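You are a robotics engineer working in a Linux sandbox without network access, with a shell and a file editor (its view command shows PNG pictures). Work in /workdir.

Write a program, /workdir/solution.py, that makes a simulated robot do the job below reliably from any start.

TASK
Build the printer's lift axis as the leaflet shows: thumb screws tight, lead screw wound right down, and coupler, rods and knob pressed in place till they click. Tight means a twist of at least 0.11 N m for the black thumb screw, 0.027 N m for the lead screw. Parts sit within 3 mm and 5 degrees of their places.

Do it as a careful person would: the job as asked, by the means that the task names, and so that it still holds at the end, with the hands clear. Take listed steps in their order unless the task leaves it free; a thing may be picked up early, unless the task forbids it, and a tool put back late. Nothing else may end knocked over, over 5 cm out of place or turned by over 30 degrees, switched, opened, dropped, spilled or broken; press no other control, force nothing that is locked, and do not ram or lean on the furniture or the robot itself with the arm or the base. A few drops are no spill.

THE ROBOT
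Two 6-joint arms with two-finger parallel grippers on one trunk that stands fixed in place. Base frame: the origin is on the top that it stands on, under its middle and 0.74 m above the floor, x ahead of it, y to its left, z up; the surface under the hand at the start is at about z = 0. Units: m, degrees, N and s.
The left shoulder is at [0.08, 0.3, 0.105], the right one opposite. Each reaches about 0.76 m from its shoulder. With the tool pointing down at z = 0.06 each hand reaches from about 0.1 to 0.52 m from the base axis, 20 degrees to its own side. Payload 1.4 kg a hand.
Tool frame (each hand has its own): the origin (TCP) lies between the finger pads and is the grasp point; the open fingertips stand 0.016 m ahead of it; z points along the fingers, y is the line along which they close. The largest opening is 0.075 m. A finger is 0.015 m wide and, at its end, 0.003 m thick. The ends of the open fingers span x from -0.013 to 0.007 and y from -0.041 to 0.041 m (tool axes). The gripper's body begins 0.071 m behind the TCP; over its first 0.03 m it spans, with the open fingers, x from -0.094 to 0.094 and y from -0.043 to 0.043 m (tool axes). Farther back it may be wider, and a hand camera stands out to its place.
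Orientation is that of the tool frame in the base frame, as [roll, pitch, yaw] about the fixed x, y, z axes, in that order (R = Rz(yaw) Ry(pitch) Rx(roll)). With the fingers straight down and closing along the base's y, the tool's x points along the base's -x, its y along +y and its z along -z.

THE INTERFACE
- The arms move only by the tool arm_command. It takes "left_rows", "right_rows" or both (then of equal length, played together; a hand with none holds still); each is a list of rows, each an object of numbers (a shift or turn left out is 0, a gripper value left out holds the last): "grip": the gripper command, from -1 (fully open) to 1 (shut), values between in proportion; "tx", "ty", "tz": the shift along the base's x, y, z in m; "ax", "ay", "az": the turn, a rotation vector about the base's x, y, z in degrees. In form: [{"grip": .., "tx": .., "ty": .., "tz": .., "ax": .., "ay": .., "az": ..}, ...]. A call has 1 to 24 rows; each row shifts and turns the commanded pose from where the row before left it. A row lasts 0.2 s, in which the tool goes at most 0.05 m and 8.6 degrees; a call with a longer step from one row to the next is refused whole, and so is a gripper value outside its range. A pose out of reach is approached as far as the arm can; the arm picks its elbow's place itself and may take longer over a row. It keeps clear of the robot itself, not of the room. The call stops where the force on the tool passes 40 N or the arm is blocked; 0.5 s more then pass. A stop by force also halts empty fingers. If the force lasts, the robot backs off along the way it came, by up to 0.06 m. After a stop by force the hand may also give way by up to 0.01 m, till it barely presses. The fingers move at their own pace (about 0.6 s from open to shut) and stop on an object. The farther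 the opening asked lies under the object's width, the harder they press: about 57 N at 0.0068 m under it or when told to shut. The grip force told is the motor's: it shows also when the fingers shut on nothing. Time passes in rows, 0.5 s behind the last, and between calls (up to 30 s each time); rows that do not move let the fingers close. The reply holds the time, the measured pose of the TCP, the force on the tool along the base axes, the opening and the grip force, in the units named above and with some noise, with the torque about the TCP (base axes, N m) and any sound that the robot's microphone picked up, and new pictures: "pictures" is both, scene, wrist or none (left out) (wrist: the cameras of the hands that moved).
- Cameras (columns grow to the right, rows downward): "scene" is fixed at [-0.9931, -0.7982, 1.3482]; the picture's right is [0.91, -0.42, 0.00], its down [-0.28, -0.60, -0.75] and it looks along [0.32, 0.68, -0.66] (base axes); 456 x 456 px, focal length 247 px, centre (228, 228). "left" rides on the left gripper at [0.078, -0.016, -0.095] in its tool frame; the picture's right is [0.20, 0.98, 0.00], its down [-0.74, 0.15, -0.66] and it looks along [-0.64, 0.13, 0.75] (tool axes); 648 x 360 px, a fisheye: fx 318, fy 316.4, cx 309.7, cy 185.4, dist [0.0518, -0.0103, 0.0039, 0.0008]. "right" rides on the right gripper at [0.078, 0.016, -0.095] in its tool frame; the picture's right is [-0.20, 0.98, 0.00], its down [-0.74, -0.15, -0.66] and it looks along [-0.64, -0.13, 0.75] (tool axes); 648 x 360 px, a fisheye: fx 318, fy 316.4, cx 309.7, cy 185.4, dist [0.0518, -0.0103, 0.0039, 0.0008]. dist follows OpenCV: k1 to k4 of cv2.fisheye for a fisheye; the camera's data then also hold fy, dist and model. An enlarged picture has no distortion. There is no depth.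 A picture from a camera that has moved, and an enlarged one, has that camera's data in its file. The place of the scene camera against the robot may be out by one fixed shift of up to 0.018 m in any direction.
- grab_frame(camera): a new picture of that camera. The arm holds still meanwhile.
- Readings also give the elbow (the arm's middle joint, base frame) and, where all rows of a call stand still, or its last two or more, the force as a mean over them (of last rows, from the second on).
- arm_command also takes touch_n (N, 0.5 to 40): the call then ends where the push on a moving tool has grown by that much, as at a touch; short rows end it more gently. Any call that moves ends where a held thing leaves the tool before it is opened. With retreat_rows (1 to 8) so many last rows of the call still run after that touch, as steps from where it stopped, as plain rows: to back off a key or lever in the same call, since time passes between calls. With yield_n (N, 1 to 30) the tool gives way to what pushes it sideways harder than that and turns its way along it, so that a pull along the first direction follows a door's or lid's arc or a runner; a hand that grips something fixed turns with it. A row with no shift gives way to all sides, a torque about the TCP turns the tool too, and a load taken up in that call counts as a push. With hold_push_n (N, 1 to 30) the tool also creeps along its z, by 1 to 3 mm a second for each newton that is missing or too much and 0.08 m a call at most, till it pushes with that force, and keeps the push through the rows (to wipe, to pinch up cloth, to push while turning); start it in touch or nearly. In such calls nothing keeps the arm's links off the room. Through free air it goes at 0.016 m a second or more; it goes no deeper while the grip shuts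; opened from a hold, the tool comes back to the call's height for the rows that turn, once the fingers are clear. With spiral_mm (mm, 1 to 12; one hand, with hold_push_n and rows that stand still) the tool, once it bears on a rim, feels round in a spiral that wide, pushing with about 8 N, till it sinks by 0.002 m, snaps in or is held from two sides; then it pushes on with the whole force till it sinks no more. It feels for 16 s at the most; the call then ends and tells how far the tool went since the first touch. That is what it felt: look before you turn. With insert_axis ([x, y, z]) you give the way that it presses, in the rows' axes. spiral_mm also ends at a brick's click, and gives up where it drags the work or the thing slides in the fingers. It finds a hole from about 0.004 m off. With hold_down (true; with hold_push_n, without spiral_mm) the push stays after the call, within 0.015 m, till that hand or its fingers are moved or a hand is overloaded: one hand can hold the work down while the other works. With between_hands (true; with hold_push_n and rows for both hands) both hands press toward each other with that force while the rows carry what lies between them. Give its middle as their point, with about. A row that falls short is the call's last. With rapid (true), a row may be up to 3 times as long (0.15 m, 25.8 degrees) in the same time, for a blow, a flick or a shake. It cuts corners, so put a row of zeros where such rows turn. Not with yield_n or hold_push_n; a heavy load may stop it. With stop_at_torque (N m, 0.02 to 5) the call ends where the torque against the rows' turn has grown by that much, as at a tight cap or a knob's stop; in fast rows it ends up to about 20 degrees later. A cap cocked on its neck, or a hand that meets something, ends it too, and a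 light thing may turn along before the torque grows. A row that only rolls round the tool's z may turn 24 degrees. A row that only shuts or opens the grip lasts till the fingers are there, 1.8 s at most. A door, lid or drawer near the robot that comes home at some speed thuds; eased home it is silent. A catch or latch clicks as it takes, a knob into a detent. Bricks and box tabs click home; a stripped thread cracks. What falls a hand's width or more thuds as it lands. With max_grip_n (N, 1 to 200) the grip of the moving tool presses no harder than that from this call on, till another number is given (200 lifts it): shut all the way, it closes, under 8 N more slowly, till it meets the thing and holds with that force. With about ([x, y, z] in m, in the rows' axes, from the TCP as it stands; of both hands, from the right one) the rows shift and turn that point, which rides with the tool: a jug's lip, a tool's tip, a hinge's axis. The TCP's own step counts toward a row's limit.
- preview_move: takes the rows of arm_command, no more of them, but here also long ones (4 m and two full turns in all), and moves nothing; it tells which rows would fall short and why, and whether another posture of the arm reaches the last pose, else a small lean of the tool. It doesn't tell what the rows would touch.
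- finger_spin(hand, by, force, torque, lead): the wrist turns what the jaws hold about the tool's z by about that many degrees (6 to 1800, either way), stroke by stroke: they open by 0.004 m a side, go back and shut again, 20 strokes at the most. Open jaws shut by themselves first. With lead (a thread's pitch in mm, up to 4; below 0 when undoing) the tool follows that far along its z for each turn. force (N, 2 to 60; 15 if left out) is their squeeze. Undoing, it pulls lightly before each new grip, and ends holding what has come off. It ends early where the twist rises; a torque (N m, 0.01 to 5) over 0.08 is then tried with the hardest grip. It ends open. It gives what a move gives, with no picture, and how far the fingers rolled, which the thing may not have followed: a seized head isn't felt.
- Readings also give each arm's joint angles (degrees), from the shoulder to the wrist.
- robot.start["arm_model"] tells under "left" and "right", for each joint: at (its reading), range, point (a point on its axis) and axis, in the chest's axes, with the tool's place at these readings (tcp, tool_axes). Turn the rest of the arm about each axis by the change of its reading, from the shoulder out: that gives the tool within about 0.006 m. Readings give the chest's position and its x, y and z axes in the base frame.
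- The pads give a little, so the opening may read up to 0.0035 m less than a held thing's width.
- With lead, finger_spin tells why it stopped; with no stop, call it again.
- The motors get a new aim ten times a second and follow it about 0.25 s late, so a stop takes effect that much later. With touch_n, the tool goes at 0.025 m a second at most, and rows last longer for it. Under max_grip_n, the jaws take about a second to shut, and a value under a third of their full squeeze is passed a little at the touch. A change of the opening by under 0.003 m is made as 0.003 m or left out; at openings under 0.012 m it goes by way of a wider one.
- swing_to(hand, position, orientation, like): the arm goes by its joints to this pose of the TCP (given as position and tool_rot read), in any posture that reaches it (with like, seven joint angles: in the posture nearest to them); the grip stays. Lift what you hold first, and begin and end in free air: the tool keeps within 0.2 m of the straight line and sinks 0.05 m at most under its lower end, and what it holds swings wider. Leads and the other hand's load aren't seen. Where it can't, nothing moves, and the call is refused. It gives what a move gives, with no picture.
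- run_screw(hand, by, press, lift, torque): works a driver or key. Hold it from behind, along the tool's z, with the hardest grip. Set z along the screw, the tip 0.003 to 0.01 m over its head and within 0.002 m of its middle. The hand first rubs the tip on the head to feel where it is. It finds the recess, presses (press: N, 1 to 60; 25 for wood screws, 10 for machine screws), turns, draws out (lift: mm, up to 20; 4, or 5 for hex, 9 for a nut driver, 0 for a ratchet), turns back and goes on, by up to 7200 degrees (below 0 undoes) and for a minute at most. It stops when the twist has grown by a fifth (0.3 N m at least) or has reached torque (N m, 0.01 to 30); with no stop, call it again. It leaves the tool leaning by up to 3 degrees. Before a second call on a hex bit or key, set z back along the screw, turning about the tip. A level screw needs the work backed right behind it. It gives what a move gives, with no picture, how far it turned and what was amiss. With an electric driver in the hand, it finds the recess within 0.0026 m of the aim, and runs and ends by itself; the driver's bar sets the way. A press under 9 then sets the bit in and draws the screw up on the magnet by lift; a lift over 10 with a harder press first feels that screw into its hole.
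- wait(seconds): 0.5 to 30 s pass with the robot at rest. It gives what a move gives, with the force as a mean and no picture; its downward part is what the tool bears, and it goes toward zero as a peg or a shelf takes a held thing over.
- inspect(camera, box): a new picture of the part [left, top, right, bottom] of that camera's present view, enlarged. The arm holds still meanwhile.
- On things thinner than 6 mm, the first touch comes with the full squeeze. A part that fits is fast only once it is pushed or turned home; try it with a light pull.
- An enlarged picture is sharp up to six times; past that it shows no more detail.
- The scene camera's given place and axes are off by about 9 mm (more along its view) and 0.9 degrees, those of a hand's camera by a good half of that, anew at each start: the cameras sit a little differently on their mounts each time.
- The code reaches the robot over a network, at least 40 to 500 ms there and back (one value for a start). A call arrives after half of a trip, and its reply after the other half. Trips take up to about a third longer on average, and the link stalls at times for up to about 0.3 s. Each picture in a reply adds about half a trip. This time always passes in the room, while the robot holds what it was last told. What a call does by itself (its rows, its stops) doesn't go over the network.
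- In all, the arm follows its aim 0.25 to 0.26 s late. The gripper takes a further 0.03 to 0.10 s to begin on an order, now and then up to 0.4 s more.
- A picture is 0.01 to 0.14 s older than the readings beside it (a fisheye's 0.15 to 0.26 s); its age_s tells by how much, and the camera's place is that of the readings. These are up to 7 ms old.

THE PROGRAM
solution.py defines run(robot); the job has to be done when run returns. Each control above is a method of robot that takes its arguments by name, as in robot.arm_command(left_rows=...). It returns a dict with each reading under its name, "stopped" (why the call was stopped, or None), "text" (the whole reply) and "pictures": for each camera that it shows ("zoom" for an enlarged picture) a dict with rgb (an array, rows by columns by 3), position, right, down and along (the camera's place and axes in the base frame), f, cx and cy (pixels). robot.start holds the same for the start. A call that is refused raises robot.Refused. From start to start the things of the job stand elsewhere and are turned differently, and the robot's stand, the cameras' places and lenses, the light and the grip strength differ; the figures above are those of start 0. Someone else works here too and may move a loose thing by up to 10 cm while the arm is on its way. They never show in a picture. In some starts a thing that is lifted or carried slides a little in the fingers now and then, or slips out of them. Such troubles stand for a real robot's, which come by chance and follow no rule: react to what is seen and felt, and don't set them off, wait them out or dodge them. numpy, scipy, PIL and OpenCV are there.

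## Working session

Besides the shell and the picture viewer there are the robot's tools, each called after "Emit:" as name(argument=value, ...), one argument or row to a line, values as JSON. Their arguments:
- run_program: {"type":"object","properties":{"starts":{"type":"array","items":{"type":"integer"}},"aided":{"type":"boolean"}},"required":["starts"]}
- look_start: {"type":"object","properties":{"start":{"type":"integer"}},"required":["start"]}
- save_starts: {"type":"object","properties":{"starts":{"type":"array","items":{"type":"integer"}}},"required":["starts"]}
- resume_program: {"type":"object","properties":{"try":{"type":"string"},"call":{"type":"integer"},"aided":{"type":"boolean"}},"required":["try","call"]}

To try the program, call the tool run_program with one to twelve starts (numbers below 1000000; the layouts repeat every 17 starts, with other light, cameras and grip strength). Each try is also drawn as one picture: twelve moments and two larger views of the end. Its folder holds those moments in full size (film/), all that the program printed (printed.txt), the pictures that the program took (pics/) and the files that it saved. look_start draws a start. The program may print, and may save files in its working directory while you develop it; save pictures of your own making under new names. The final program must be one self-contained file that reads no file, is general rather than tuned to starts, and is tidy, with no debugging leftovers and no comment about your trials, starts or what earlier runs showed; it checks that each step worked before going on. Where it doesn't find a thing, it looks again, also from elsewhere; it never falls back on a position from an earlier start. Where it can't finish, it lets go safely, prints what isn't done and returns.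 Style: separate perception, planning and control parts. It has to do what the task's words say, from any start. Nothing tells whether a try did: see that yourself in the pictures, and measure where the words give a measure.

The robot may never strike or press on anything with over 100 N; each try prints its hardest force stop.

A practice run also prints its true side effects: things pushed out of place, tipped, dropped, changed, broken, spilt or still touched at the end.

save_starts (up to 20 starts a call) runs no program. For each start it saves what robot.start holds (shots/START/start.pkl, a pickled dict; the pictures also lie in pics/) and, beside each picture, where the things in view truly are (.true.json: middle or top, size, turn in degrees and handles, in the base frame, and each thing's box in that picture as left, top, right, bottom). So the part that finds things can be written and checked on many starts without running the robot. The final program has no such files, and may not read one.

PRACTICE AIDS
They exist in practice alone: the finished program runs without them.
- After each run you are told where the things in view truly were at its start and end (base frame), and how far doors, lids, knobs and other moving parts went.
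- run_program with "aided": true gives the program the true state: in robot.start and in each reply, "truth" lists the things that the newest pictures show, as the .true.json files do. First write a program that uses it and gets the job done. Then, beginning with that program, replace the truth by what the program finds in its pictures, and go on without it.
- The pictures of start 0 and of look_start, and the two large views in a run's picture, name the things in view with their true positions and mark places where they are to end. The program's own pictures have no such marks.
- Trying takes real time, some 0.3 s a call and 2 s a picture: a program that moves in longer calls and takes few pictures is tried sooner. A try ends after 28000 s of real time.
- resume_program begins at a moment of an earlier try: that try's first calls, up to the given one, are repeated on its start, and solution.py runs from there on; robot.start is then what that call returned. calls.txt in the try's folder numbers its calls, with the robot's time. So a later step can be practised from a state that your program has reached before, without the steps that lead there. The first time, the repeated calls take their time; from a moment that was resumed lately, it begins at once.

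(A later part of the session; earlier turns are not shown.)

```bash
cd /workdir/dev; cat src/f_map* src/g_plan*
```

```text
def shades(view):
    """For each pixel of a wide picture, how much it looks like the table's wood and like each material."""
    tones = view.tones(view.smooth)
    red, blue, light = np.moveaxis(tones, -1, 0)
    woody = step(0.085 - np.abs(red), 0.02) * step(0.1 - np.abs(blue), 0.025) * step(0.13 - blue + red, 0.025)
    light = light - np.percentile(light[woody >= min(0.5, woody.max())], 65)
    found = {colour: likeness(colour, tones) for colour in ('teal', 'blue', 'gold')}
    warm, redder = likeness('red', tones), step(blue + 0.2, 0.08)
    plain = np.clip(1 - warm - sum(found.values()), 0, 1)
    dark, neutral = step(-0.75 - light, 0.15), step(blue - red - 0.12, 0.03)
    return {**found, 'red': warm * redder, 'orange': warm * (1 - redder), 'wood': woody * step(light + 0.95, 0.12),
            'dark': plain * dark, 'white': plain * neutral * step(light + 0.45, 0.1), 'grey': plain * np.maximum(neutral, dark)}


class TableMap:
    """What several wide pictures agree on, over a grid on the table."""

    CELL = 0.0025

    def __init__(self, belief, shots, known):
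        low, high = (-0.04, -0.62), (0.68, 0.62)
        self.low, self.views, self.levels = np.array(low), [], {}
        self.grid = np.stack(np.meshgrid(*(np.arange(a, b, self.CELL) for a, b in zip(low, high)), indexing='ij'), -1)
        for shot in shots:
            to_camera = inverse(belief.camera_then(shot.hand, *shot.readings[shot.hand][:2])[0])
            maps = shades(shot.view)
            seen = self.open_pixels(belief, shot, to_camera, known)
            self.views.append((shot.view, to_camera, np.stack([255 * seen * m for m in (1, *maps.values())], -1).astype(np.uint8)))
        self.colours = list(maps)

    @staticmethod
    def open_pixels(belief, shot, to_camera, known):
        """The pixels of a shot that neither the robot nor a known part covers."""
        view, seen = shot.view, np.ones(shot.view.rgb.shape[:2], np.uint8)

        def cover(points):
            if (points[:, 2] > 0.01).all():
                ways = (points[:, None] + np.linspace(0, 1, 4)[:, None, None, None] * (points - points[:, None])).reshape(-1, 3)
                cv2.fillConvexPoly(seen, cv2.convexHull(np.rint(view.project(ways)).astype(np.int32)), 0)

        for hand in HANDS:
            frames = to_camera @ belief.camera_then(hand, *shot.readings[hand][:2])[1]
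            for side, first in itertools.product((-1, 1), range(len(FINGER_SECTIONS) - 1)):
                cover(apply(frames[6], finger_corners(shot.readings[hand][2], side, FINGER_SECTIONS[first:first + 2])))
            centres, radii = arm_balls(frames, hand_balls(hand))
            first = len(hand_balls(hand)) * (hand == shot.hand)
            for centre, radius in zip(centres[first:], radii[first:]):
                cover(centre + 1.25 * radius * BALL_POINTS)
        for name in known:
            for solid in shape_of(name):
                rim = solid.outline[::max(1, len(solid.outline) // 9)]
                cover(apply(to_camera @ belief.pose(name), [(*p, z) for p in rim for z in (solid.z0, solid.z1)]))
        return cv2.erode(seen, np.ones((5, 5), np.uint8)).astype(np.float32)

    def votes(self, points):
        """For points in the room: in how many pictures each is seen, and in how many it has each colour."""
        total = 0.0
        for view, to_camera, layers in self.views:
            local = apply(to_camera, points)
            pixels = np.rint(view.project(local)).astype(int)
            usable = view.holds(pixels, 1) & (local[..., 2] > 0.04)
            weight = usable * np.clip((0.75 - np.linalg.norm(local, axis=-1)) / 0.25, 0, 1)
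            pixels *= usable[..., None]
            total = total + (weight / 255)[..., None].astype(np.float32) * layers[pixels[..., 1], pixels[..., 0]]
        return total[..., 0], dict(zip(self.colours, np.moveaxis(total[..., 1:], -1, 0)))

    def level(self, height):
        height = round(height / 0.004) * 0.004
        if height not in self.levels:
            self.levels[height] = self.votes(np.dstack([self.grid, np.full(self.grid.shape[:2], height)]))
        return self.levels[height]

    def candidates(self, name):
        """Merits and poses of the places where a part may rest, best first."""
        main, best = main_solid(name), np.zeros(self.grid.shape[:2], np.float32)
        broad = [solid for solid in shape_of(name) if np.ptp(solid.outline[:, 0]) > 0.8 * np.ptp(main.outline[:, 0])]
        poses, choice = [], np.zeros(best.shape, int)
        for rest in resting_poses(name):
            low, high = np.sort(apply(rest, np.outer([broad[0].z0, broad[-1].z1], Z))[:, 2])
            height = (low + high) / 2 if is_lying(rest) else max(high - 0.005, (low + high) / 2)
            seen, votes = self.level(height)
            own = sum(votes[colour] for colour in LOOKS.get(kind_of(name), [main.colour])) / (seen + 0.3)
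            bare = np.minimum(1, (votes['wood'] + 0.2) / (0.4 * seen + 0.2))
            for yaw in yaws_of(name, rest, 7.5 if main.z1 - main.z0 > 0.1 or symmetry_of(name) else 22.5):
                inside, ring = self.stencil(name, turn(Z, yaw) @ rest, height)
                merit = cv2.filter2D(own, -1, inside - 0.7 * ring) + 0.6 * (cv2.filter2D(bare, -1, ring) - 1)
                choice[merit > best], best = len(poses), np.maximum(best, merit)
                poses.append(turn(Z, yaw) @ rest)
        peaks = np.argwhere((best > 0.22) & (best == cv2.dilate(best, np.ones((11, 11)))))
        found = [(float(best[i, j]), shift(*self.grid[i, j]) @ poses[choice[i, j]]) for i, j in peaks]
        return sorted(found, key=lambda candidate: -candidate[0])

    def stencil(self, name, pose, height):
        """Weights for the cells within a part's main body, and for a ring round the part."""
        cells = int((reach_of(name) + 0.01) / self.CELL)
        span = self.CELL * np.arange(-cells, cells + 1)
        points = np.array(list(itertools.product(span, span, [height])))
        blocks = blocks_of(name, pose)
        inside = np.min([block.distance(points) for block in blocks], 0) < -0.001
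        gap = np.min([block.distance(np.c_[points[:, :2], np.full(len(points), block.pose[2, 3])]) for block in blocks], 0)
        return [(mask / mask.sum()).reshape(len(span), -1).astype(np.float32) for mask in (inside, (gap > 0.003) & (gap < 0.009))]

    def heights(self):
        """How high things may stand on each cell: till a picture shows wood through the room above it."""
        seen, votes = self.level(0.004)
        wood = votes['wood'] > 0.3 * seen
        on_table_ = cv2.erode((wood[np.abs(self.grid[:, 0, 0] - 0.22) < 0.12].mean(0) > 0.3).astype(np.uint8), np.ones((21, 1)))[:, 0] > 0
        standing = ((seen > 0.9) | (self.grid[..., 0] > 0.56)) & ~wood & on_table_
        standing = cv2.morphologyEx(standing.astype(np.uint8), cv2.MORPH_OPEN, np.ones((3, 3))) > 0
        heights = 0.012 * standing
        for height in np.arange(0.012, 0.28, 0.01):
            count, colours = self.votes(np.c_[self.grid[standing], np.full(standing.sum(), height)])
            blind = (count < 0.5) & (self.grid[standing][:, 0] < 0.35)
            standing[standing] = (colours['wood'] < np.maximum(0.7, 0.2 * count)) & ~blind
            heights[standing] = height + 0.01
        return np.minimum(cv2.morphologyEx(heights, cv2.MORPH_CLOSE, np.ones((5, 5))), self.leaflet_slopes(heights > 0))

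    def leaflet_slopes(self, covered):
        """The greatest height on each cell that the leaflets have, which lean back from their front edges."""
        seen, votes = self.level(0.004)
        limit = np.full(covered.shape, np.inf)
        paper = cv2.morphologyEx(covered.astype(np.uint8), cv2.MORPH_OPEN, np.ones((31, 31)))
        count, labels = cv2.connectedComponents(paper)
        for label in range(1, count):
            sheet = labels == label
            if votes['white'][sheet].sum() > 0.4 * seen[sheet].sum():
                sheet = covered & (cv2.dilate(sheet.astype(np.uint8), np.ones((9, 41))) > 0)
                front = cv2.erode(np.where(sheet, self.grid[..., 0], 9.0).min(0), np.ones((21, 1)))[:, 0]
                limit[sheet] = np.maximum(0.02, 0.03 + 2.4 * (self.grid[..., 0] - front))[sheet]
        return limit


LOOKS = {'motor': ['grey'], 'stand': ['grey'], 'rod': ['grey'], 'lead screw': ['grey'], 'carriage': ['orange', 'red', 'gold'],
         'strap': ['orange', 'red']}
BALL_POINTS = unit([p for p in itertools.product((-1, 0, 1), repeat=3) if sum(map(abs, p)) in (1, 3)])


# ======================================================================================
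# Planning
# ======================================================================================

class Block:
    """A box or an upright cylinder (in its own frame) that the arms keep clear of."""

    def __init__(self, pose, half, is_round=False):
        self.pose, self.half, self.is_round = pose, np.array(half, float), is_round
        self.extent = np.abs(pose[:3, :3]) @ self.half

    def distance(self, points):
        over = np.abs((points - self.pose[:3, 3]) @ self.pose[:3, :3])
        if self.is_round:
            over = np.c_[np.hypot(over[:, 0], over[:, 1]) - self.half[0], over[:, 2] - self.half[2]]
        else:
            over -= self.half
        return np.sqrt((np.maximum(over, 0) ** 2).sum(1)) + np.minimum(over.max(1), 0)


class Clutter:
    """All that stands on the table beside the known parts, from its height on each cell of a map."""

    def __init__(self, table):
        ground = np.c_[table.grid.reshape(-1, 2), np.zeros(table.grid.size // 2)]
        own = np.min([block.distance(ground) for block in TRUNK], 0).reshape(table.grid.shape[:2]) < 0.025
        heights, self.cell = cv2.dilate(table.heights() * ~own, np.ones((2, 2)))[1::2, 1::2], 2 * table.CELL
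        self.low, levels = np.r_[table.low + table.CELL / 2, 0.0], np.arange(0, 0.33, self.cell)
        self.field = distance_transform_edt(heights[..., None] <= levels) * self.cell - self.cell / 2
        self.extent = (np.array(self.field.shape) - 1) * self.cell / 2
        self.pose = shift(*self.low + self.extent)

    def distance(self, points):
        return map_coordinates(self.field, ((points - self.low) / self.cell).T, order=1, mode='nearest')


def blocks_of(name, pose):
    found = []
    for solid in shape_of(name):
        low, high = bounds([solid])
        found.append(Block(pose @ shift(*(low + high) / 2), (high - low) / 2, solid.circle is not None))
    return found


TRUNK = [Block(shift(0, 0, 0.25), (0.042, 0.042, 0.25), True),
         Block(np.eye(4), (0.062, 0.062, 0.015), True),
         *(Block(shift(*shoulder(hand)), (0.055, 0.055, 0.06), True) for hand in HANDS),
         *(Block(shift(*shoulder(hand)), (0.038, 0.102, 0.012)) for hand in HANDS)]
WIDE_BERTH = 0.03


def gaps(centres, radii, blocks):
    """How far each ball is from the table and the blocks, up to a wide berth."""
    points, radius = centres.reshape(-1, 3), np.broadcast_to(radii, centres.shape[:-1]).ravel()
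    gap = np.minimum(points[:, 2] - radius, WIDE_BERTH)
    if len(points):
        reach = radius + WIDE_BERTH
        low, high = (points - reach[:, None]).T.copy(), (points + reach[:, None]).T.copy()
        least, most = low.min(1), high.max(1)
        for block in blocks:
            a, b = block.pose[:3, 3] - block.extent, block.pose[:3, 3] + block.extent
            if (b > least).all() and (a < most).all():
                near = np.flatnonzero((low[2] < b[2]) & (low[0] < b[0]) & (high[0] > a[0])
                                      & (low[1] < b[1]) & (high[1] > a[1]))
                gap[near] = np.minimum(gap[near], block.distance(points[near]) - radius[near])
    return gap.reshape(centres.shape[:-1])


def body_balls(belief, hand, q, opening):
    """Balls of an arm at one or more postures, as the other arm must avoid them."""
    fingers = finger_balls(opening)
    centres, radii = arm_balls(belief.frames(hand, q), np.vstack([fingers[-26:], fingers[:20:3], hand_balls(hand)]))
    return centres.reshape(-1, 3), np.broadcast_to(radii, centres.shape[:-1]).ravel()


class Space:
    """The room as one arm meets it, with its fingers at some opening and perhaps a part in them."""

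    def __init__(self, belief, hand, blocks, opening, cargo=None, other=None):
        self.belief, self.hand, self.blocks, self.other = belief, hand, blocks + TRUNK, other
        self.fingers = finger_balls(opening)
        self.on_tool = np.vstack([self.fingers, hand_balls(hand)] + ([] if cargo is None else [cargo]))

    def slack(self, q):
        """Degrees left to the nearest joint limit; negative beyond it."""
        reading = q - self.belief.errors[self.hand][0]
        return np.nan_to_num(np.minimum(reading - LOWEST, HIGHEST - reading).min(-1), nan=-90.0)

    def clearance(self, q):
        """The least gap between the arm and anything else, for each posture. The body needs more."""
        q = np.atleast_2d(q)
        centres, radii = arm_balls(self.belief.frames(self.hand, q), self.on_tool)
        count = len(self.on_tool)
        moving = np.r_[:count, count + 4:len(radii)]
        gap = gaps(centres[:, moving], radii[moving], self.blocks).min(1)
        gap = np.minimum(gap, wrist_reach(q) - 0.055)
        coarse = np.r_[:len(self.fingers):5, len(self.fingers):count]
        own = np.r_[count + 1:count + 5]
        apart = np.linalg.norm(centres[:, coarse, None] - centres[:, None, own], axis=-1)
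        gap = np.minimum(gap, (apart - radii[coarse, None] - radii[own]).min((1, 2)) - 0.01)
        if self.other is not None:
            mine = np.r_[coarse, count + 3:len(radii)]
            apart = cdist(centres[:, mine].reshape(-1, 3), self.other[0]) - self.other[1]
            gap = np.minimum(gap, (apart.min(1).reshape(len(q), -1) - radii[mine]).min(1) - 0.02)
        return gap

    def postures(self, poses, least_slack=2.0):
        """Joint angles and clearance for tool poses; the clearance is -1 out of reach."""
        q = self.belief.solve(self.hand, poses)
        gap = np.full(q.shape[:-1], -1.0)
        reachable = self.slack(q) >= least_slack
        if reachable.any():
            chosen = q[reachable]
            gap[reachable] = np.concatenate([self.clearance(chosen[i:i + 400]) for i in range(0, len(chosen), 400)])
        return q, gap

    def route(self, start, goal, berth=0.018):
        """Postures that lead from start to goal in straight legs of the joints, or None.

        The way keeps a berth from all things, but near its ends only as much as these have."""
        rng, nodes = np.random.default_rng(0), np.array([start, goal])
        at_ends, blocked, free = self.clearance(nodes) - 0.002, set(), set()

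        def clear(q):
            away = cdist(q * JOINT_SWEEP, np.array([start, goal]) * JOINT_SWEEP)
            needed = (at_ends + np.maximum(0, 0.2 * away - 0.008)).min(1)
            return self.clearance(q) >= np.minimum(berth, needed)

        for count in (0, 30, 90, 200):
            stones = self.stepping_stones(start, goal, count, rng)
            nodes = np.vstack([nodes, stones[clear(stones)]]) if len(stones) else nodes
            lengths = cdist(nodes * JOINT_SWEEP, nodes * JOINT_SWEEP) + 0.03
            for a, b in blocked:
                lengths[a, b] = lengths[b, a] = 0
            for _ in range(200):
                before, way = dijkstra(lengths, indices=1, return_predecessors=True)[1], [0]
                if before[0] < 0:
                    break
                while way[-1] != 1:
                    way.append(before[way[-1]])
                for a, b in zip(way, way[1:]):
                    if (a, b) not in free and not clear(np.linspace(nodes[a], nodes[b], int(lengths[a, b] / 0.012))).all():
                        blocked.add((a, b))
                        lengths[a, b] = lengths[b, a] = 0
                        break
                    free.add((a, b))
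                else:
                    return nodes[way[1:]]
        return None

    def stepping_stones(self, start, goal, count, rng):
        """Postures between two others and above them, and some a little way from either."""
        if not count:
            return np.zeros((0, 6))
        share = np.clip(rng.uniform(-0.4, 1.4, (count, 1)), 0, 1)
        lifted = rng.uniform([-25, -50, -40, -45, -20, -25], [25, 5, 25, 20, 20, 25], (count, 6))
        q = start + share * (goal - start) + lifted * rng.uniform(0.2, 1.2, (count, 1))
        near = []
        for T in self.belief.frames(self.hand, np.array([start, goal]))[:, 6]:
            near += [moved(T, rise * Z) for rise in (0.03, 0.06, 0.1) if count < 50]
            for back, aside, tilt in rng.uniform([0, -0.08, -25], [0.08, 0.03, 25], (count // 6, 3)):
                near.append(T @ shift(aside, 0, -back) @ turn(Y, tilt))
        q = np.vstack([q, self.belief.solve(self.hand, np.array(near))])
        return q[self.slack(q) > 2]


JOINT_SWEEP = np.radians([0.35, 0.4, 0.38, 0.27, 0.2, 0.14])


def viewing_poses(mount, target, distances, elevations, azimuths, offsets=(14.0,), rolls=(0.0,)):
    """Tool poses whose camera sees the target from these places, so many degrees past the fingertips."""
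    d, elevation, azimuth, offset, roll = (g.ravel() for g in np.meshgrid(distances, elevations, azimuths, offsets, rolls))
    sight = Rotation.from_euler('ZYX', np.c_[azimuth, elevation, roll], degrees=True)
    axis = sight * Rotation.from_euler('Y', -offset[:, None], degrees=True)
    camera = np.tile(np.eye(4), (len(d), 1, 1))
    camera[:, :3, :3] = axis.as_matrix() @ np.c_[Y, Z, X]
    camera[:, :3, 3] = target - d[:, None] * sight.apply(X)
    return camera @ inverse(mount)
```

```bash
cd /workdir/dev; cat src/g_tgrasp* src/h_control*
```

```text
class Hold:
    """A way to pinch a part: its width there, the heights and sideways places of the pinch (best first)
    how much wider the fingers open to take it and the way they leave it by, in the tool's axes; all in mm.
    An endwise pinch closes along the part's axis."""

    TILTS = np.array([0, 10, 20, 26, 32, 38, 44, 50, 55, 60, 70, 80, 90, 105, 120, 135, 150])

    def __init__(self, width, heights, places=(0,), spare=13, way_out=(0, 0, -45), endwise=False):
        self.width, self.heights, self.places = width * MM, np.array(heights) * MM, np.array(places) * MM
        self.spare, self.way_out, self.endwise = spare * MM, np.array(way_out) * MM, endwise

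    def narrow(self):
        return Hold(self.width / MM, self.heights / MM, self.places / MM, 6, self.way_out / MM)

    def backed(self, poses, share=1.0):
        return poses @ shift(*share * self.way_out)

    def grasps(self, lean):
        """Tool poses in the frame of a part that leans so far, and their costs."""
        tilts = self.TILTS[np.abs(self.TILTS - lean) <= 48]
        depths = np.array([0, 2, 3.5, 5] if 45 < lean < 135 else [0]) * MM
        options = list(itertools.product(enumerate(self.heights), self.places, np.union1d(tilts, -tilts), depths))
        across = turn(X, 90) if self.endwise else np.eye(4)
        return (np.array([shift(place, 0, height) @ across @ turn(Y, -tilt) @ DOWN @ shift(*-PINCH - depth * Z)
                          for (_, height), place, tilt, depth in options]),
                np.array([0.25 * rank + 40 * abs(place) + 300 * depth for (rank, _), place, _, depth in options]))


SIDEWAYS = (-30, 0, -10)
HOLDS = {
    'foot': Hold(54, (21,), (36, -36, 42, -42)),
    'motor': Hold(42, (30, 32.5)),
    'strap': Hold(34, (8.6, 9.4), (0, 18, -18)),
    'screw': Hold(17, (27,)),
    'coupler': Hold(19, (15, 18)),
    'rod': Hold(10, (108, 116, 100, 125, 135), way_out=SIDEWAYS),
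    'sleeve': Hold(20, (48, 54, 40, 30, 20, 12)),
    'carriage': Hold(34, (9.2, 10), (0, 22, -22)),
    'bushing': Hold(21, (20.5,)),
    'lead screw': Hold(8, (85, 95, 105, 75, 65), way_out=SIDEWAYS),
    'top block': Hold(34, (9.5, 11), (0, 22, -22)),
    'knob': Hold(26, (9.5, 11)),
}
WEIGHTS = {'foot': 2.0, 'motor': 2.7, 'rod': 1.0, 'carriage': 0.5, 'lead screw': 0.5, 'top block': 0.5}
SPARE_TO_LEAVE, HOVER = 0.008, 0.016


def hold_of(name):
    return HOLDS[kind_of(name)]


def holds_for(name, pose):
    """The usual hold of a part, then those for one that lies close to something."""
    length = bounds(shape_of(name))[1][2] / MM
    holds = [hold_of(name), hold_of(name).narrow()]
    if 80 < lean_of(pose) < 100 and length < 62:
        holds.append(Hold(length, (length / 2,), spare=9, endwise=True))
    return holds


def lift_for(name):
    """How far a part is raised to be free of what it stood in."""
    return 0.032 if kind_of(name) in ('rod', 'lead screw', 'screw') else 0.02


def spins_of(name, pose):
    """The turns about its axis under which a part at this pose looks the same and can be pinched level."""
    count, first = symmetry_of(name) or 24, 0.0
    if is_lying(pose):
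        count, first = 2, 0.0 if symmetry_of(name) else heading(pose[2, :2])
    return np.array([turn(Z, first + 360 * k / count) for k in range(count)])


class Seat:
    """Where a part is to go and how it gets there; heights are in mm above that place.

    At each entry the part meets something narrow, at its rest it stops by its own weight, and it may
    be let go by as much as its fall above that. The guides are the parts that it is fitted to."""

    def __init__(self, pose, entries=(), guides=(), rest=0, fall=0, push=0, thread=None, parent='foot'):
        self.pose, self.parent, self.guides, self.push, self.thread = pose, parent, guides, push, thread
        self.entries, self.rest, self.fall = np.array(entries) * MM, rest * MM, fall * MM
        self.top = max(self.entries, default=0.0)

    def falls(self):
        return [fall for fall in np.array([0, 5, 10, 16, 24, 34, 46]) * MM if fall <= self.fall]


class Thread:
    """A thread's pitch in mm, how it is held and squeezed (N) for winding, and the twist (N m) that it is given.

    The fingers follow the sinking screw over its last so many mm."""

    def __init__(self, pitch, hold, squeeze, twist, follow=0):
        self.pitch, self.hold, self.squeeze, self.twist, self.follow = pitch * MM, hold, squeeze, twist, follow * MM


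class Move:
    """A planned way to take a part: by which hand, under which spin of the part, and where it will be left."""

    def __init__(self, cost, hand, hold, grasp, spin, seat):
        self.cost, self.hand, self.hold, self.grasp, self.spin, self.seat = cost, hand, hold, grasp, spin, seat


def station_costs(full, bare, hold, poses, rises, push):
    """For tool poses at which a part is taken or left: how poor each is; inf where it can't be done.

    The open hand must be able to back off, the hand with the part to stand so much higher, and the
    motors to aim far enough for the push."""
    stops = [(full, hold.backed(poses, share)) for share in (0, 0.33, 1)]
    stops += [(bare, moved(poses, rise * Z)) for rise in rises]
    cost = (np.degrees(np.arccos(np.clip(-poses[:, 2, 2], -1, 1))) / 32) ** 2
    alive = np.flatnonzero(np.all([full.slack(full.belief.solve(full.hand, stop)) > 1.5 for _, stop in stops], 0))
    if push and len(alive):
        q = full.belief.solve(full.hand, poses[alive])
        ahead = yielding(full.hand, q, push)
        cost[alive] += 0.4 * np.maximum(0, 2 - full.slack(q + ahead)) + (push / strongest_push(full.hand, q)) ** 2
    for space, stop in stops:
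        q, gap = space.postures(stop[alive], 1.5)
        good = gap >= 0.0008
        alive, q, gap = alive[good], q[good], gap[good]
        cost[alive] += 0.6 * np.exp(-gap / 0.003) + 0.5 * np.exp(-space.slack(q) / 4) + 0.1 * (q[:, 4] / 40) ** 2
    result = np.full(len(poses), np.inf)
    result[alive] = cost[alive]
    return result


class Planner:
    """Chooses hands, grasps, viewpoints and spots on the table."""

    def __init__(self, link, belief):
        self.link, self.belief, self.clutter = link, belief, list(UNSEEN)

    def parts(self, without=None):
        return [block for name in self.belief.parts() if name != without for block in blocks_of(name, self.belief.pose(name))]

    def blocks(self, without=None):
        return self.clutter + self.parts(without)

    def body(self, hand, postures=()):
        q = np.vstack([self.belief.true_joints(hand), *postures])
        return body_balls(self.belief, hand, q, self.link.opening(hand))

    def space(self, hand, others_postures=(), opening=None):
        """The room as it is now, and with the other arm also at these postures."""
        held, cargo = self.belief.held_by(hand), None
        if held:
            cargo = part_balls(held)
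            cargo[:, :3] = apply(self.belief.local[held], cargo[:, :3])
        return Space(self.belief, hand, self.blocks(held), opening or self.link.opening(hand), cargo,
                     self.body(OTHER[hand], others_postures))

    def stations(self, hand, name, pose, hold, grasps, rises, spare, push=0):
        """For each grasp: the cost of taking or leaving a part at a pose, and the best spin for it."""
        spins, blocks, opening = spins_of(name, pose), self.blocks(name), hold.width + spare
        full = Space(self.belief, hand, blocks + blocks_of(name, pose), opening)
        poses = (pose @ spins @ grasps[:, None]).reshape(-1, 4, 4)
        cost = station_costs(full, Space(self.belief, hand, blocks, opening), hold, poses, rises, push).reshape(-1, len(spins))
        return cost.min(1), spins[cost.argmin(1)]

    def taking(self, hand, name, pose, hold, grasps):
        return self.stations(hand, name, pose, hold, grasps, [lift_for(name)], hold.spare)

    def leaving(self, hand, name, seat, hold, grasps):
        """For each grasp: the cost of bringing a part to its seat, its spin there and the height it is let go at."""
        cost, spins = np.full(len(grasps), np.inf), np.tile(np.eye(4), (len(grasps), 1, 1))
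        heights = np.zeros(len(grasps))
        for fall in seat.falls():
            open_ = np.flatnonzero(cost > 90 * fall + 1)
            if len(open_):
                height = (0.0 if seat.push else seat.rest) + fall
                rises = np.linspace(0, seat.top + HOVER - height, 2 + int(seat.top / 0.04))[1:]
                pose = moved(self.belief.pose(seat.parent) @ seat.pose, height * Z)
                new, spin = self.stations(hand, name, pose, hold, grasps[open_], rises, SPARE_TO_LEAVE, seat.push / 2)
                better = new + 90 * fall < cost[open_]
                chosen = open_[better]
                cost[chosen], spins[chosen], heights[chosen] = new[better] + 90 * fall, spin[better], height
        return cost, spins, heights

    def direct(self, name, pose, seat, hold):
        """The best way to bring a part from a pose to a seat in one hand, or None."""
        grasps, costs = hold.grasps(lean_of(pose))
        moves = []
        for hand in HANDS:
            take, spins = self.taking(hand, name, pose, hold, grasps)
            possible = np.flatnonzero(np.isfinite(take))
            if len(possible):
                total = (costs + take)[possible] + self.leaving(hand, name, seat, hold, grasps[possible])[0]
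                best = possible[total.argmin()]
                moves.append(Move(total.min(), hand, hold, grasps[best], spins[best], seat))
        return min((move for move in moves if move.cost < np.inf), key=lambda move: move.cost, default=None)

    def pressing(self, name, seat):
        """The best way to pinch a part that rests on its seat, so as to push it home; or None."""
        hold, moves = hold_of(name), []
        grasps, costs = hold.grasps(0.0)
        for hand in HANDS:
            cost, spins = self.stations(hand, name, self.belief.pose(name), hold, grasps, [], SPARE_TO_LEAVE, 2 * seat.push)
            best = (cost + costs).argmin()
            moves.append(Move(cost[best] + costs[best], hand, hold, grasps[best], spins[best], seat))
        return min((move for move in moves if move.cost < np.inf), key=lambda move: move.cost, default=None)

    def free_spots(self, name):
        """A few spots on the table with room for a part, near it and in good reach."""
        grid = np.array(list(itertools.product(np.arange(0.1, 0.46, 0.015), np.arange(-0.48, 0.48, 0.015), [0.008])))
        room = np.min([block.distance(grid) for block in self.blocks(name) + TRUNK], 0)
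        spare = room - reach_of(name)
        wishes = [self.belief.pose(name)[:2, 3], (0.28, 0.0), (0.38, 0.0), (0.32, 0.2), (0.32, -0.2), (0.2, 0.1), (0.2, -0.1)]
        cost = cdist(wishes, grid[:, :2]) + 4 * np.maximum(0, 0.035 - spare) + (spare < 0.008)
        return grid[np.unique(cost.argmin(1)), :2]

    def relay(self, name, seat, hold):
        """The best move to a spot on the table from which a part can be brought on to its seat, or None."""
        pose, moves = self.belief.pose(name), []
        for spot, rest in itertools.product(self.free_spots(name), resting_poses(name)):
            for yaw in yaws_of(name, rest, 30 if symmetry_of(name) else 45):
                if lean_of(rest) < 120 and heart_of(name)[2] * rest[2, 2] < 2 * hold_of(name).width:
                    via = on_table(*spot, yaw) @ rest
                    onward = self.direct(name, via, seat, hold_of(name))
                    first = onward and self.direct(name, pose, Seat(via, parent='base'), hold)
                    if first:
                        first.cost = 0.5 * first.cost + onward.cost + 2
                        moves.append(first)
        return min(moves, key=lambda move: move.cost, default=None)

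    def transfer(self, name, seat):
        """The next move that brings a part toward its seat."""
        pose = self.belief.pose(name)
        for hold in holds_for(name, pose):
            grasps = hold.grasps(lean_of(pose))[0]
            if any(np.isfinite(self.taking(hand, name, pose, hold, grasps)[0]).any() for hand in HANDS):
                moves = [None if hold.endwise else self.direct(name, pose, seat, hold)]
                if moves[0] is None or moves[0].cost > 9:
                    moves.append(self.relay(name, seat, hold))
                if any(moves):
                    return min(filter(None, moves), key=lambda move: move.cost)
        return None

    def lookouts(self, hand, target, distances, elevations, others_postures=(), berth=0.022, tried=(), along=None):
        """Postures from which a hand's camera sees a point, best along some line, and how poor each is."""
        poses = viewing_poses(self.belief.local[camera_of(hand)], target, distances, elevations,
                              np.arange(0, 360, 12), (8, 17), (-22, 0, 22))
        space = self.space(hand, others_postures)
        q, gap = space.postures(poses, 3)
        q, eye = q[gap > berth], (poses[gap > berth] @ self.belief.local[camera_of(hand)])[:, :3, 3]
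        distance = np.linalg.norm(eye - target, axis=1)
        sight = target + unit(eye - target)[:, None] * np.array([12, 18, 25, 33, 42, 52, 64, 78, 94, 112, 135])[:, None] * MM
        hidden = (gaps(sight, 0.002, space.blocks) < 0).any(1)
        shaded = (cdist(sight[:, 3:].reshape(-1, 3), space.other[0]) < space.other[1] + 0.012).any(1).reshape(-1, 8).any(1)
        cost = 2.0 * hidden + 3.0 * shaded + 6 * distance + np.linalg.norm((q - self.belief.true_joints(hand)) * JOINT_SWEEP, axis=1)
        if along is not None:
            aligned = np.abs(unit(eye - target) @ along)
            q, eye, cost = q[aligned > 0.33], eye[aligned > 0.33], (cost + 5 * (1 - aligned))[aligned > 0.33]
        for place in tried:
            cost += 3 * np.exp(-(np.linalg.norm(unit(eye - target) - unit(place - target), axis=1) / 0.5) ** 2)
        return q, cost

    def strokes(self, name, seat):
        """The hand, grasp and tool headings that wind a screw farthest in one stroke, and the heading to come by; or None."""
        hold, best = seat.thread.hold, (0.0, None)
        axis = frame(origin=(self.belief.pose(seat.parent) @ seat.pose)[:3, 3])
        grasps, costs = hold.grasps(0.0)
        angles = np.arange(0, -360, -10.0)
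        poses = axis @ np.array([turn(Z, angle) for angle in angles]) @ grasps[:, None]
        raised = moved(poses, seat.thread.follow * Z)
        for hand in HANDS:
            space = Space(self.belief, hand, self.blocks(name), hold.width + hold.spare)
            q, gap = space.postures(poses, 4)
            free = (gap > 0.0015) & (space.postures(raised, 4)[1] > 0.0015)
            doors = np.all([space.postures(hold.backed(raised, share), 2)[1] > 0.0015 for share in (0.33, 0.67, 1)], 0)
            onward = free & np.roll(free, -1, 1) & (np.abs(np.roll(q, -1, 1) - q).max(2) < 25)
            for grasp, cost, row, door in zip(grasps, costs, onward, doors):
                lengths = [np.r_[np.roll(row, -first), False].argmin() for first in range(len(row))]
                first = int(np.argmax(lengths))
                steps = np.arange(lengths[first] + 1)
                ways_in = steps[np.roll(door, -first)[steps]]
                merit = lengths[first] / (1 + 0.1 * cost + (180 - lean_of(grasp)) / 100)
                if lengths[first] > 2 and len(ways_in) and merit > best[0]:
                    headings = angles[first] - 10 * steps
                    best = (merit, (hand, grasp, headings, headings[ways_in[len(ways_in) // 3]]))
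        return best[1]


# ======================================================================================
# Control
# ======================================================================================

class Setback(Exception):
    """Something did not go as planned; the step may be tried again."""


class Link:
    """Talks to the robot and keeps its newest readings."""

    def __init__(self, robot, belief):
        self.robot, self.belief = robot, belief
        self.readings, self.clicks = {}, 0
        self.take(robot.start)

    def take(self, reply):
        self.readings.update(reply)
        self.clicks += any(line.startswith('heard') and ('snap' in line or 'click' in line) for line in reply['text'].splitlines())
        for hand in HANDS:
            if hand + '_position' in reply:
                q = solve_joints(hand, self.read_pose(hand))
                coarse = joints_of(hand, reply[hand + '_joint angles'])
                self.belief.note_joints(hand, q if np.abs(q - coarse).max() < 0.5 else coarse)
        return reply

    def call(self, control, **arguments):
        try:
            reply = getattr(self.robot, control)(**arguments)
        except self.robot.Refused as refusal:
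            raise Setback(f'{control} was refused: {refusal}') from refusal
        TRACE('call', control=control, arguments=arguments, reply=reply)
        return self.take(reply)

    def picture(self, hand, box=None):
        if box is None:
            return self.call('grab_frame', camera=hand)['pictures'][hand]
        return self.call('inspect', camera=hand, box=box)['pictures']['zoom']

    def read_pose(self, hand):
        axes = Rotation.from_euler('xyz', self.readings[hand + '_tool_rot'], degrees=True).as_matrix()
        return frame(axes, self.readings[hand + '_position'])

    def opening(self, hand):
        return self.readings[hand + '_gripper_width']

    def force(self, hand):
        return np.array(self.readings[hand + '_wrist_force'])

    def clock(self):
        return self.readings['clock']


def row_between(A, B):
    shift_, turn_ = B[:3, 3] - A[:3, 3], np.degrees(to_twist(frame(B[:3, :3] @ A[:3, :3].T))[3:])
    return dict(zip(('tx', 'ty', 'tz', 'ax', 'ay', 'az'), map(float, np.r_[shift_, turn_])))


def grip_for(opening):
    return float(np.clip(1 - opening / 0.0378, -1, 1)) if opening < FULL_OPENING - 0.001 else -1.0


class Arm:
    """Moves one hand to true poses.

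    The joints are springs with friction, so each is aimed ahead by its slack and by what the load
    and the wanted push bend it."""

    USUAL_SLACK = np.array([0.2, 0.3, 0.45, 0.38, 0.36, 0.4])
    USUAL_TRAIL = np.array([0.0, 0.17, -0.3, 0.12, -0.1, 0.0])

    def __init__(self, link, belief, hand):
        self.link, self.belief, self.hand = link, belief, hand
        self.aim = belief.reading[hand].copy()
        self.trail, self.slack = self.USUAL_TRAIL.copy(), self.USUAL_SLACK.copy()
        self.weight = self.push = 0.0

    def joints(self):
        return self.belief.true_joints(self.hand)

    def pose(self):
        return self.belief.pose(self.hand)

    def opening(self):
        return self.link.opening(self.hand)

    def carry(self, weight):
        self.weight = self.belief.load[self.hand] = weight

    def send(self, aims, grip=None, rest=0, **options):
        """Plays one row for each aim of the joints; gives the last reply."""
        poses = tool_at(self.hand, np.vstack([self.aim, aims]))
        rows = [row_between(A, B) for A, B in zip(poses, poses[1:])] + [{} for _ in range(rest)]
        if grip is not None:
            rows[0]['grip'] = grip
        for first in range(0, len(rows), 24):
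            reply = self.link.call('arm_command', **{self.hand + '_rows': rows[first:first + 24]}, **options)
            if 'out of reach' in reply['text']:
                self.find_aim()
                return {**reply, 'stopped': 'a pose was out of reach'}
            if reply['stopped']:
                self.lose_aim()
                return reply
        self.aim = aims[-1].copy()
        return reply

    def lose_aim(self):
        self.aim, self.push = self.belief.reading[self.hand].copy(), 0.0
        self.belief.load[self.hand] = self.weight

    def find_aim(self):
        """Sets the motors' aim to where the arm stands."""
        self.lose_aim()
        self.link.call('swing_to', hand=self.hand, position=self.link.readings[self.hand + '_position'],
                       orientation=self.link.readings[self.hand + '_tool_rot'], like=self.link.readings[self.hand + '_joint angles'])

    def follow(self, path, pace=1.0, grip=None, rest=1, push=None, twist=0.0, **options):
        """Goes through true postures from where the arm stands.

        A push (N, downward) is given where the hand touches something, a twist (N m) turns it about the vertical."""
        path = np.vstack([self.joints(), path])
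        start = self.belief.reading[self.hand]
        fine = np.linspace(0, len(path) - 1, max(40, 4 * len(path)))
        path = np.c_[tuple(np.interp(fine, np.arange(len(path)), joint) for joint in path.T)]
        ahead = path[np.minimum(np.arange(len(path)) + 10, len(path) - 1)]
        behind = path[np.maximum(np.arange(len(path)) - (30 if len(fine) == 40 else 10), 0)]
        way = np.where(np.abs(ahead - behind) > 0.025, np.sign(ahead - behind), 0.0)
        pushes = np.interp(np.arange(len(path)), [0, 39], [self.push, push or 0.0])
        self.push = push or 0.0
        self.belief.load[self.hand] = self.weight - self.push
        readings = self.belief.readings_for(self.hand, path, np.where(way == 0, self.belief.play[self.hand], way))
        bend = yielding(self.hand, path, self.weight - pushes)
        bend -= twist * joint_twists(chain(self.hand, path[-1]))[5] / STIFFNESS
        aims = np.clip(readings + self.trail + way * self.slack - bend, LOWEST - [0, 0, 20, 0, 0, 0], HIGHEST)
        reply = self.send(self.paced(aims, pace), grip, rest, **options)
        if push is None:
            if reply['stopped']:
                raise Setback(f'the {self.hand} arm stopped: {reply["stopped"]}')
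            self.learn_friction(way[-1], self.belief.reading[self.hand] - start, readings[-1] - start)
        return reply

    def paced(self, aims, pace):
        """Picks the aims that make rows of even length, with a gentle start and end."""
        aims = np.vstack([np.linspace(self.aim, aims[0], 12), aims[1:]])
        poses = tool_at(self.hand, aims)
        steps = np.linalg.norm(np.diff(poses[:, :3, 3], axis=0), axis=1) / 0.042
        turns = np.linalg.norm(np.diff(poses[:, :3, :3], axis=0), axis=(1, 2)) / np.sqrt(2) / np.radians(7.4)
        rows = np.r_[0, np.cumsum(np.maximum(steps, turns) / pace + 1e-9)]
        count = int(np.ceil(rows[-1]))
        lengths = np.r_[0.6, np.ones(count - 1), 0.4] if rows[-1] > 0.6 else np.ones(1)
        marks = np.cumsum(lengths) / lengths.sum() * rows[-1]
        return np.c_[tuple(np.interp(marks, rows, joint) for joint in aims.T)]

    def learn_friction(self, way, went, asked):
        short = np.clip(asked - went, -0.7, 0.7)
        stuck = np.abs(went) < 0.05
        short = np.where(stuck, way * np.minimum(np.abs(asked), 0.15), short)
        self.trail = np.clip(self.trail + 0.3 * short, self.USUAL_TRAIL - 1.2, self.USUAL_TRAIL + 1.2)
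        self.slack = np.clip(self.slack + 0.05 * way * short, 0.3 * self.USUAL_SLACK, 2 * self.USUAL_SLACK)

    def line(self, goal, point=(0, 0, 0)):
        """Postures that carry a point of the tool straight to where it lies at the goal pose."""
        at = shift(*point)
        A, B = self.pose() @ at, goal @ at
        twist = to_twist(inverse(A) @ B)
        count = 1 + int(max(norm(twist[:3]) / 0.006, np.degrees(norm(twist[3:])) / 3))
        return self.postures([between(A, B, share) @ inverse(at) for share in np.arange(1, count + 1) / count])

    def postures(self, poses):
        path = self.belief.solve(self.hand, np.array(poses))
        beyond = np.maximum(LOWEST - path, path - HIGHEST) + self.belief.errors[self.hand][0] * np.sign(-path)
        if not (beyond < 3).all() or np.abs(np.diff(np.vstack([self.joints(), path]), axis=0)).max() > 40:
            raise Setback('a pose is out of reach')
        return path

    def glide(self, goal, point=(0, 0, 0), pace=0.5, **options):
        return self.follow(self.line(goal, point), pace, **options)

    def miss(self, goal, point):
        return apply(self.pose(), point) - apply(goal, point)

    def settle(self, goal, point=(0, 0, 0), within=0.0005, tries=10):
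        """Corrects the pose till a point of the tool is over its place; gives the sideways miss."""
        for attempt in range(tries):
            miss = self.miss(goal, point)
            TRACE('settle', miss=(miss * 1e3).round(1), dq=(self.joints() - self.belief.solve(self.hand, goal)).round(2))
            if norm(miss * [1, 1, 0.4]) < within * (1 + 0.1 * attempt) and norm(to_twist(inverse(goal) @ self.pose())[3:]) < 0.015:
                break
            self.glide(goal, point, rest=0)
        TRACE('settled', q=self.belief.reading[self.hand], F=self.link.force(self.hand))
        return norm(self.miss(goal, point)[:2])

    def grip(self, opening, force=None):
        limit = {} if force is None else {'max_grip_n': force}
        return self.link.call('arm_command', **{self.hand + '_rows': [{'grip': grip_for(opening)}]}, **limit)
```

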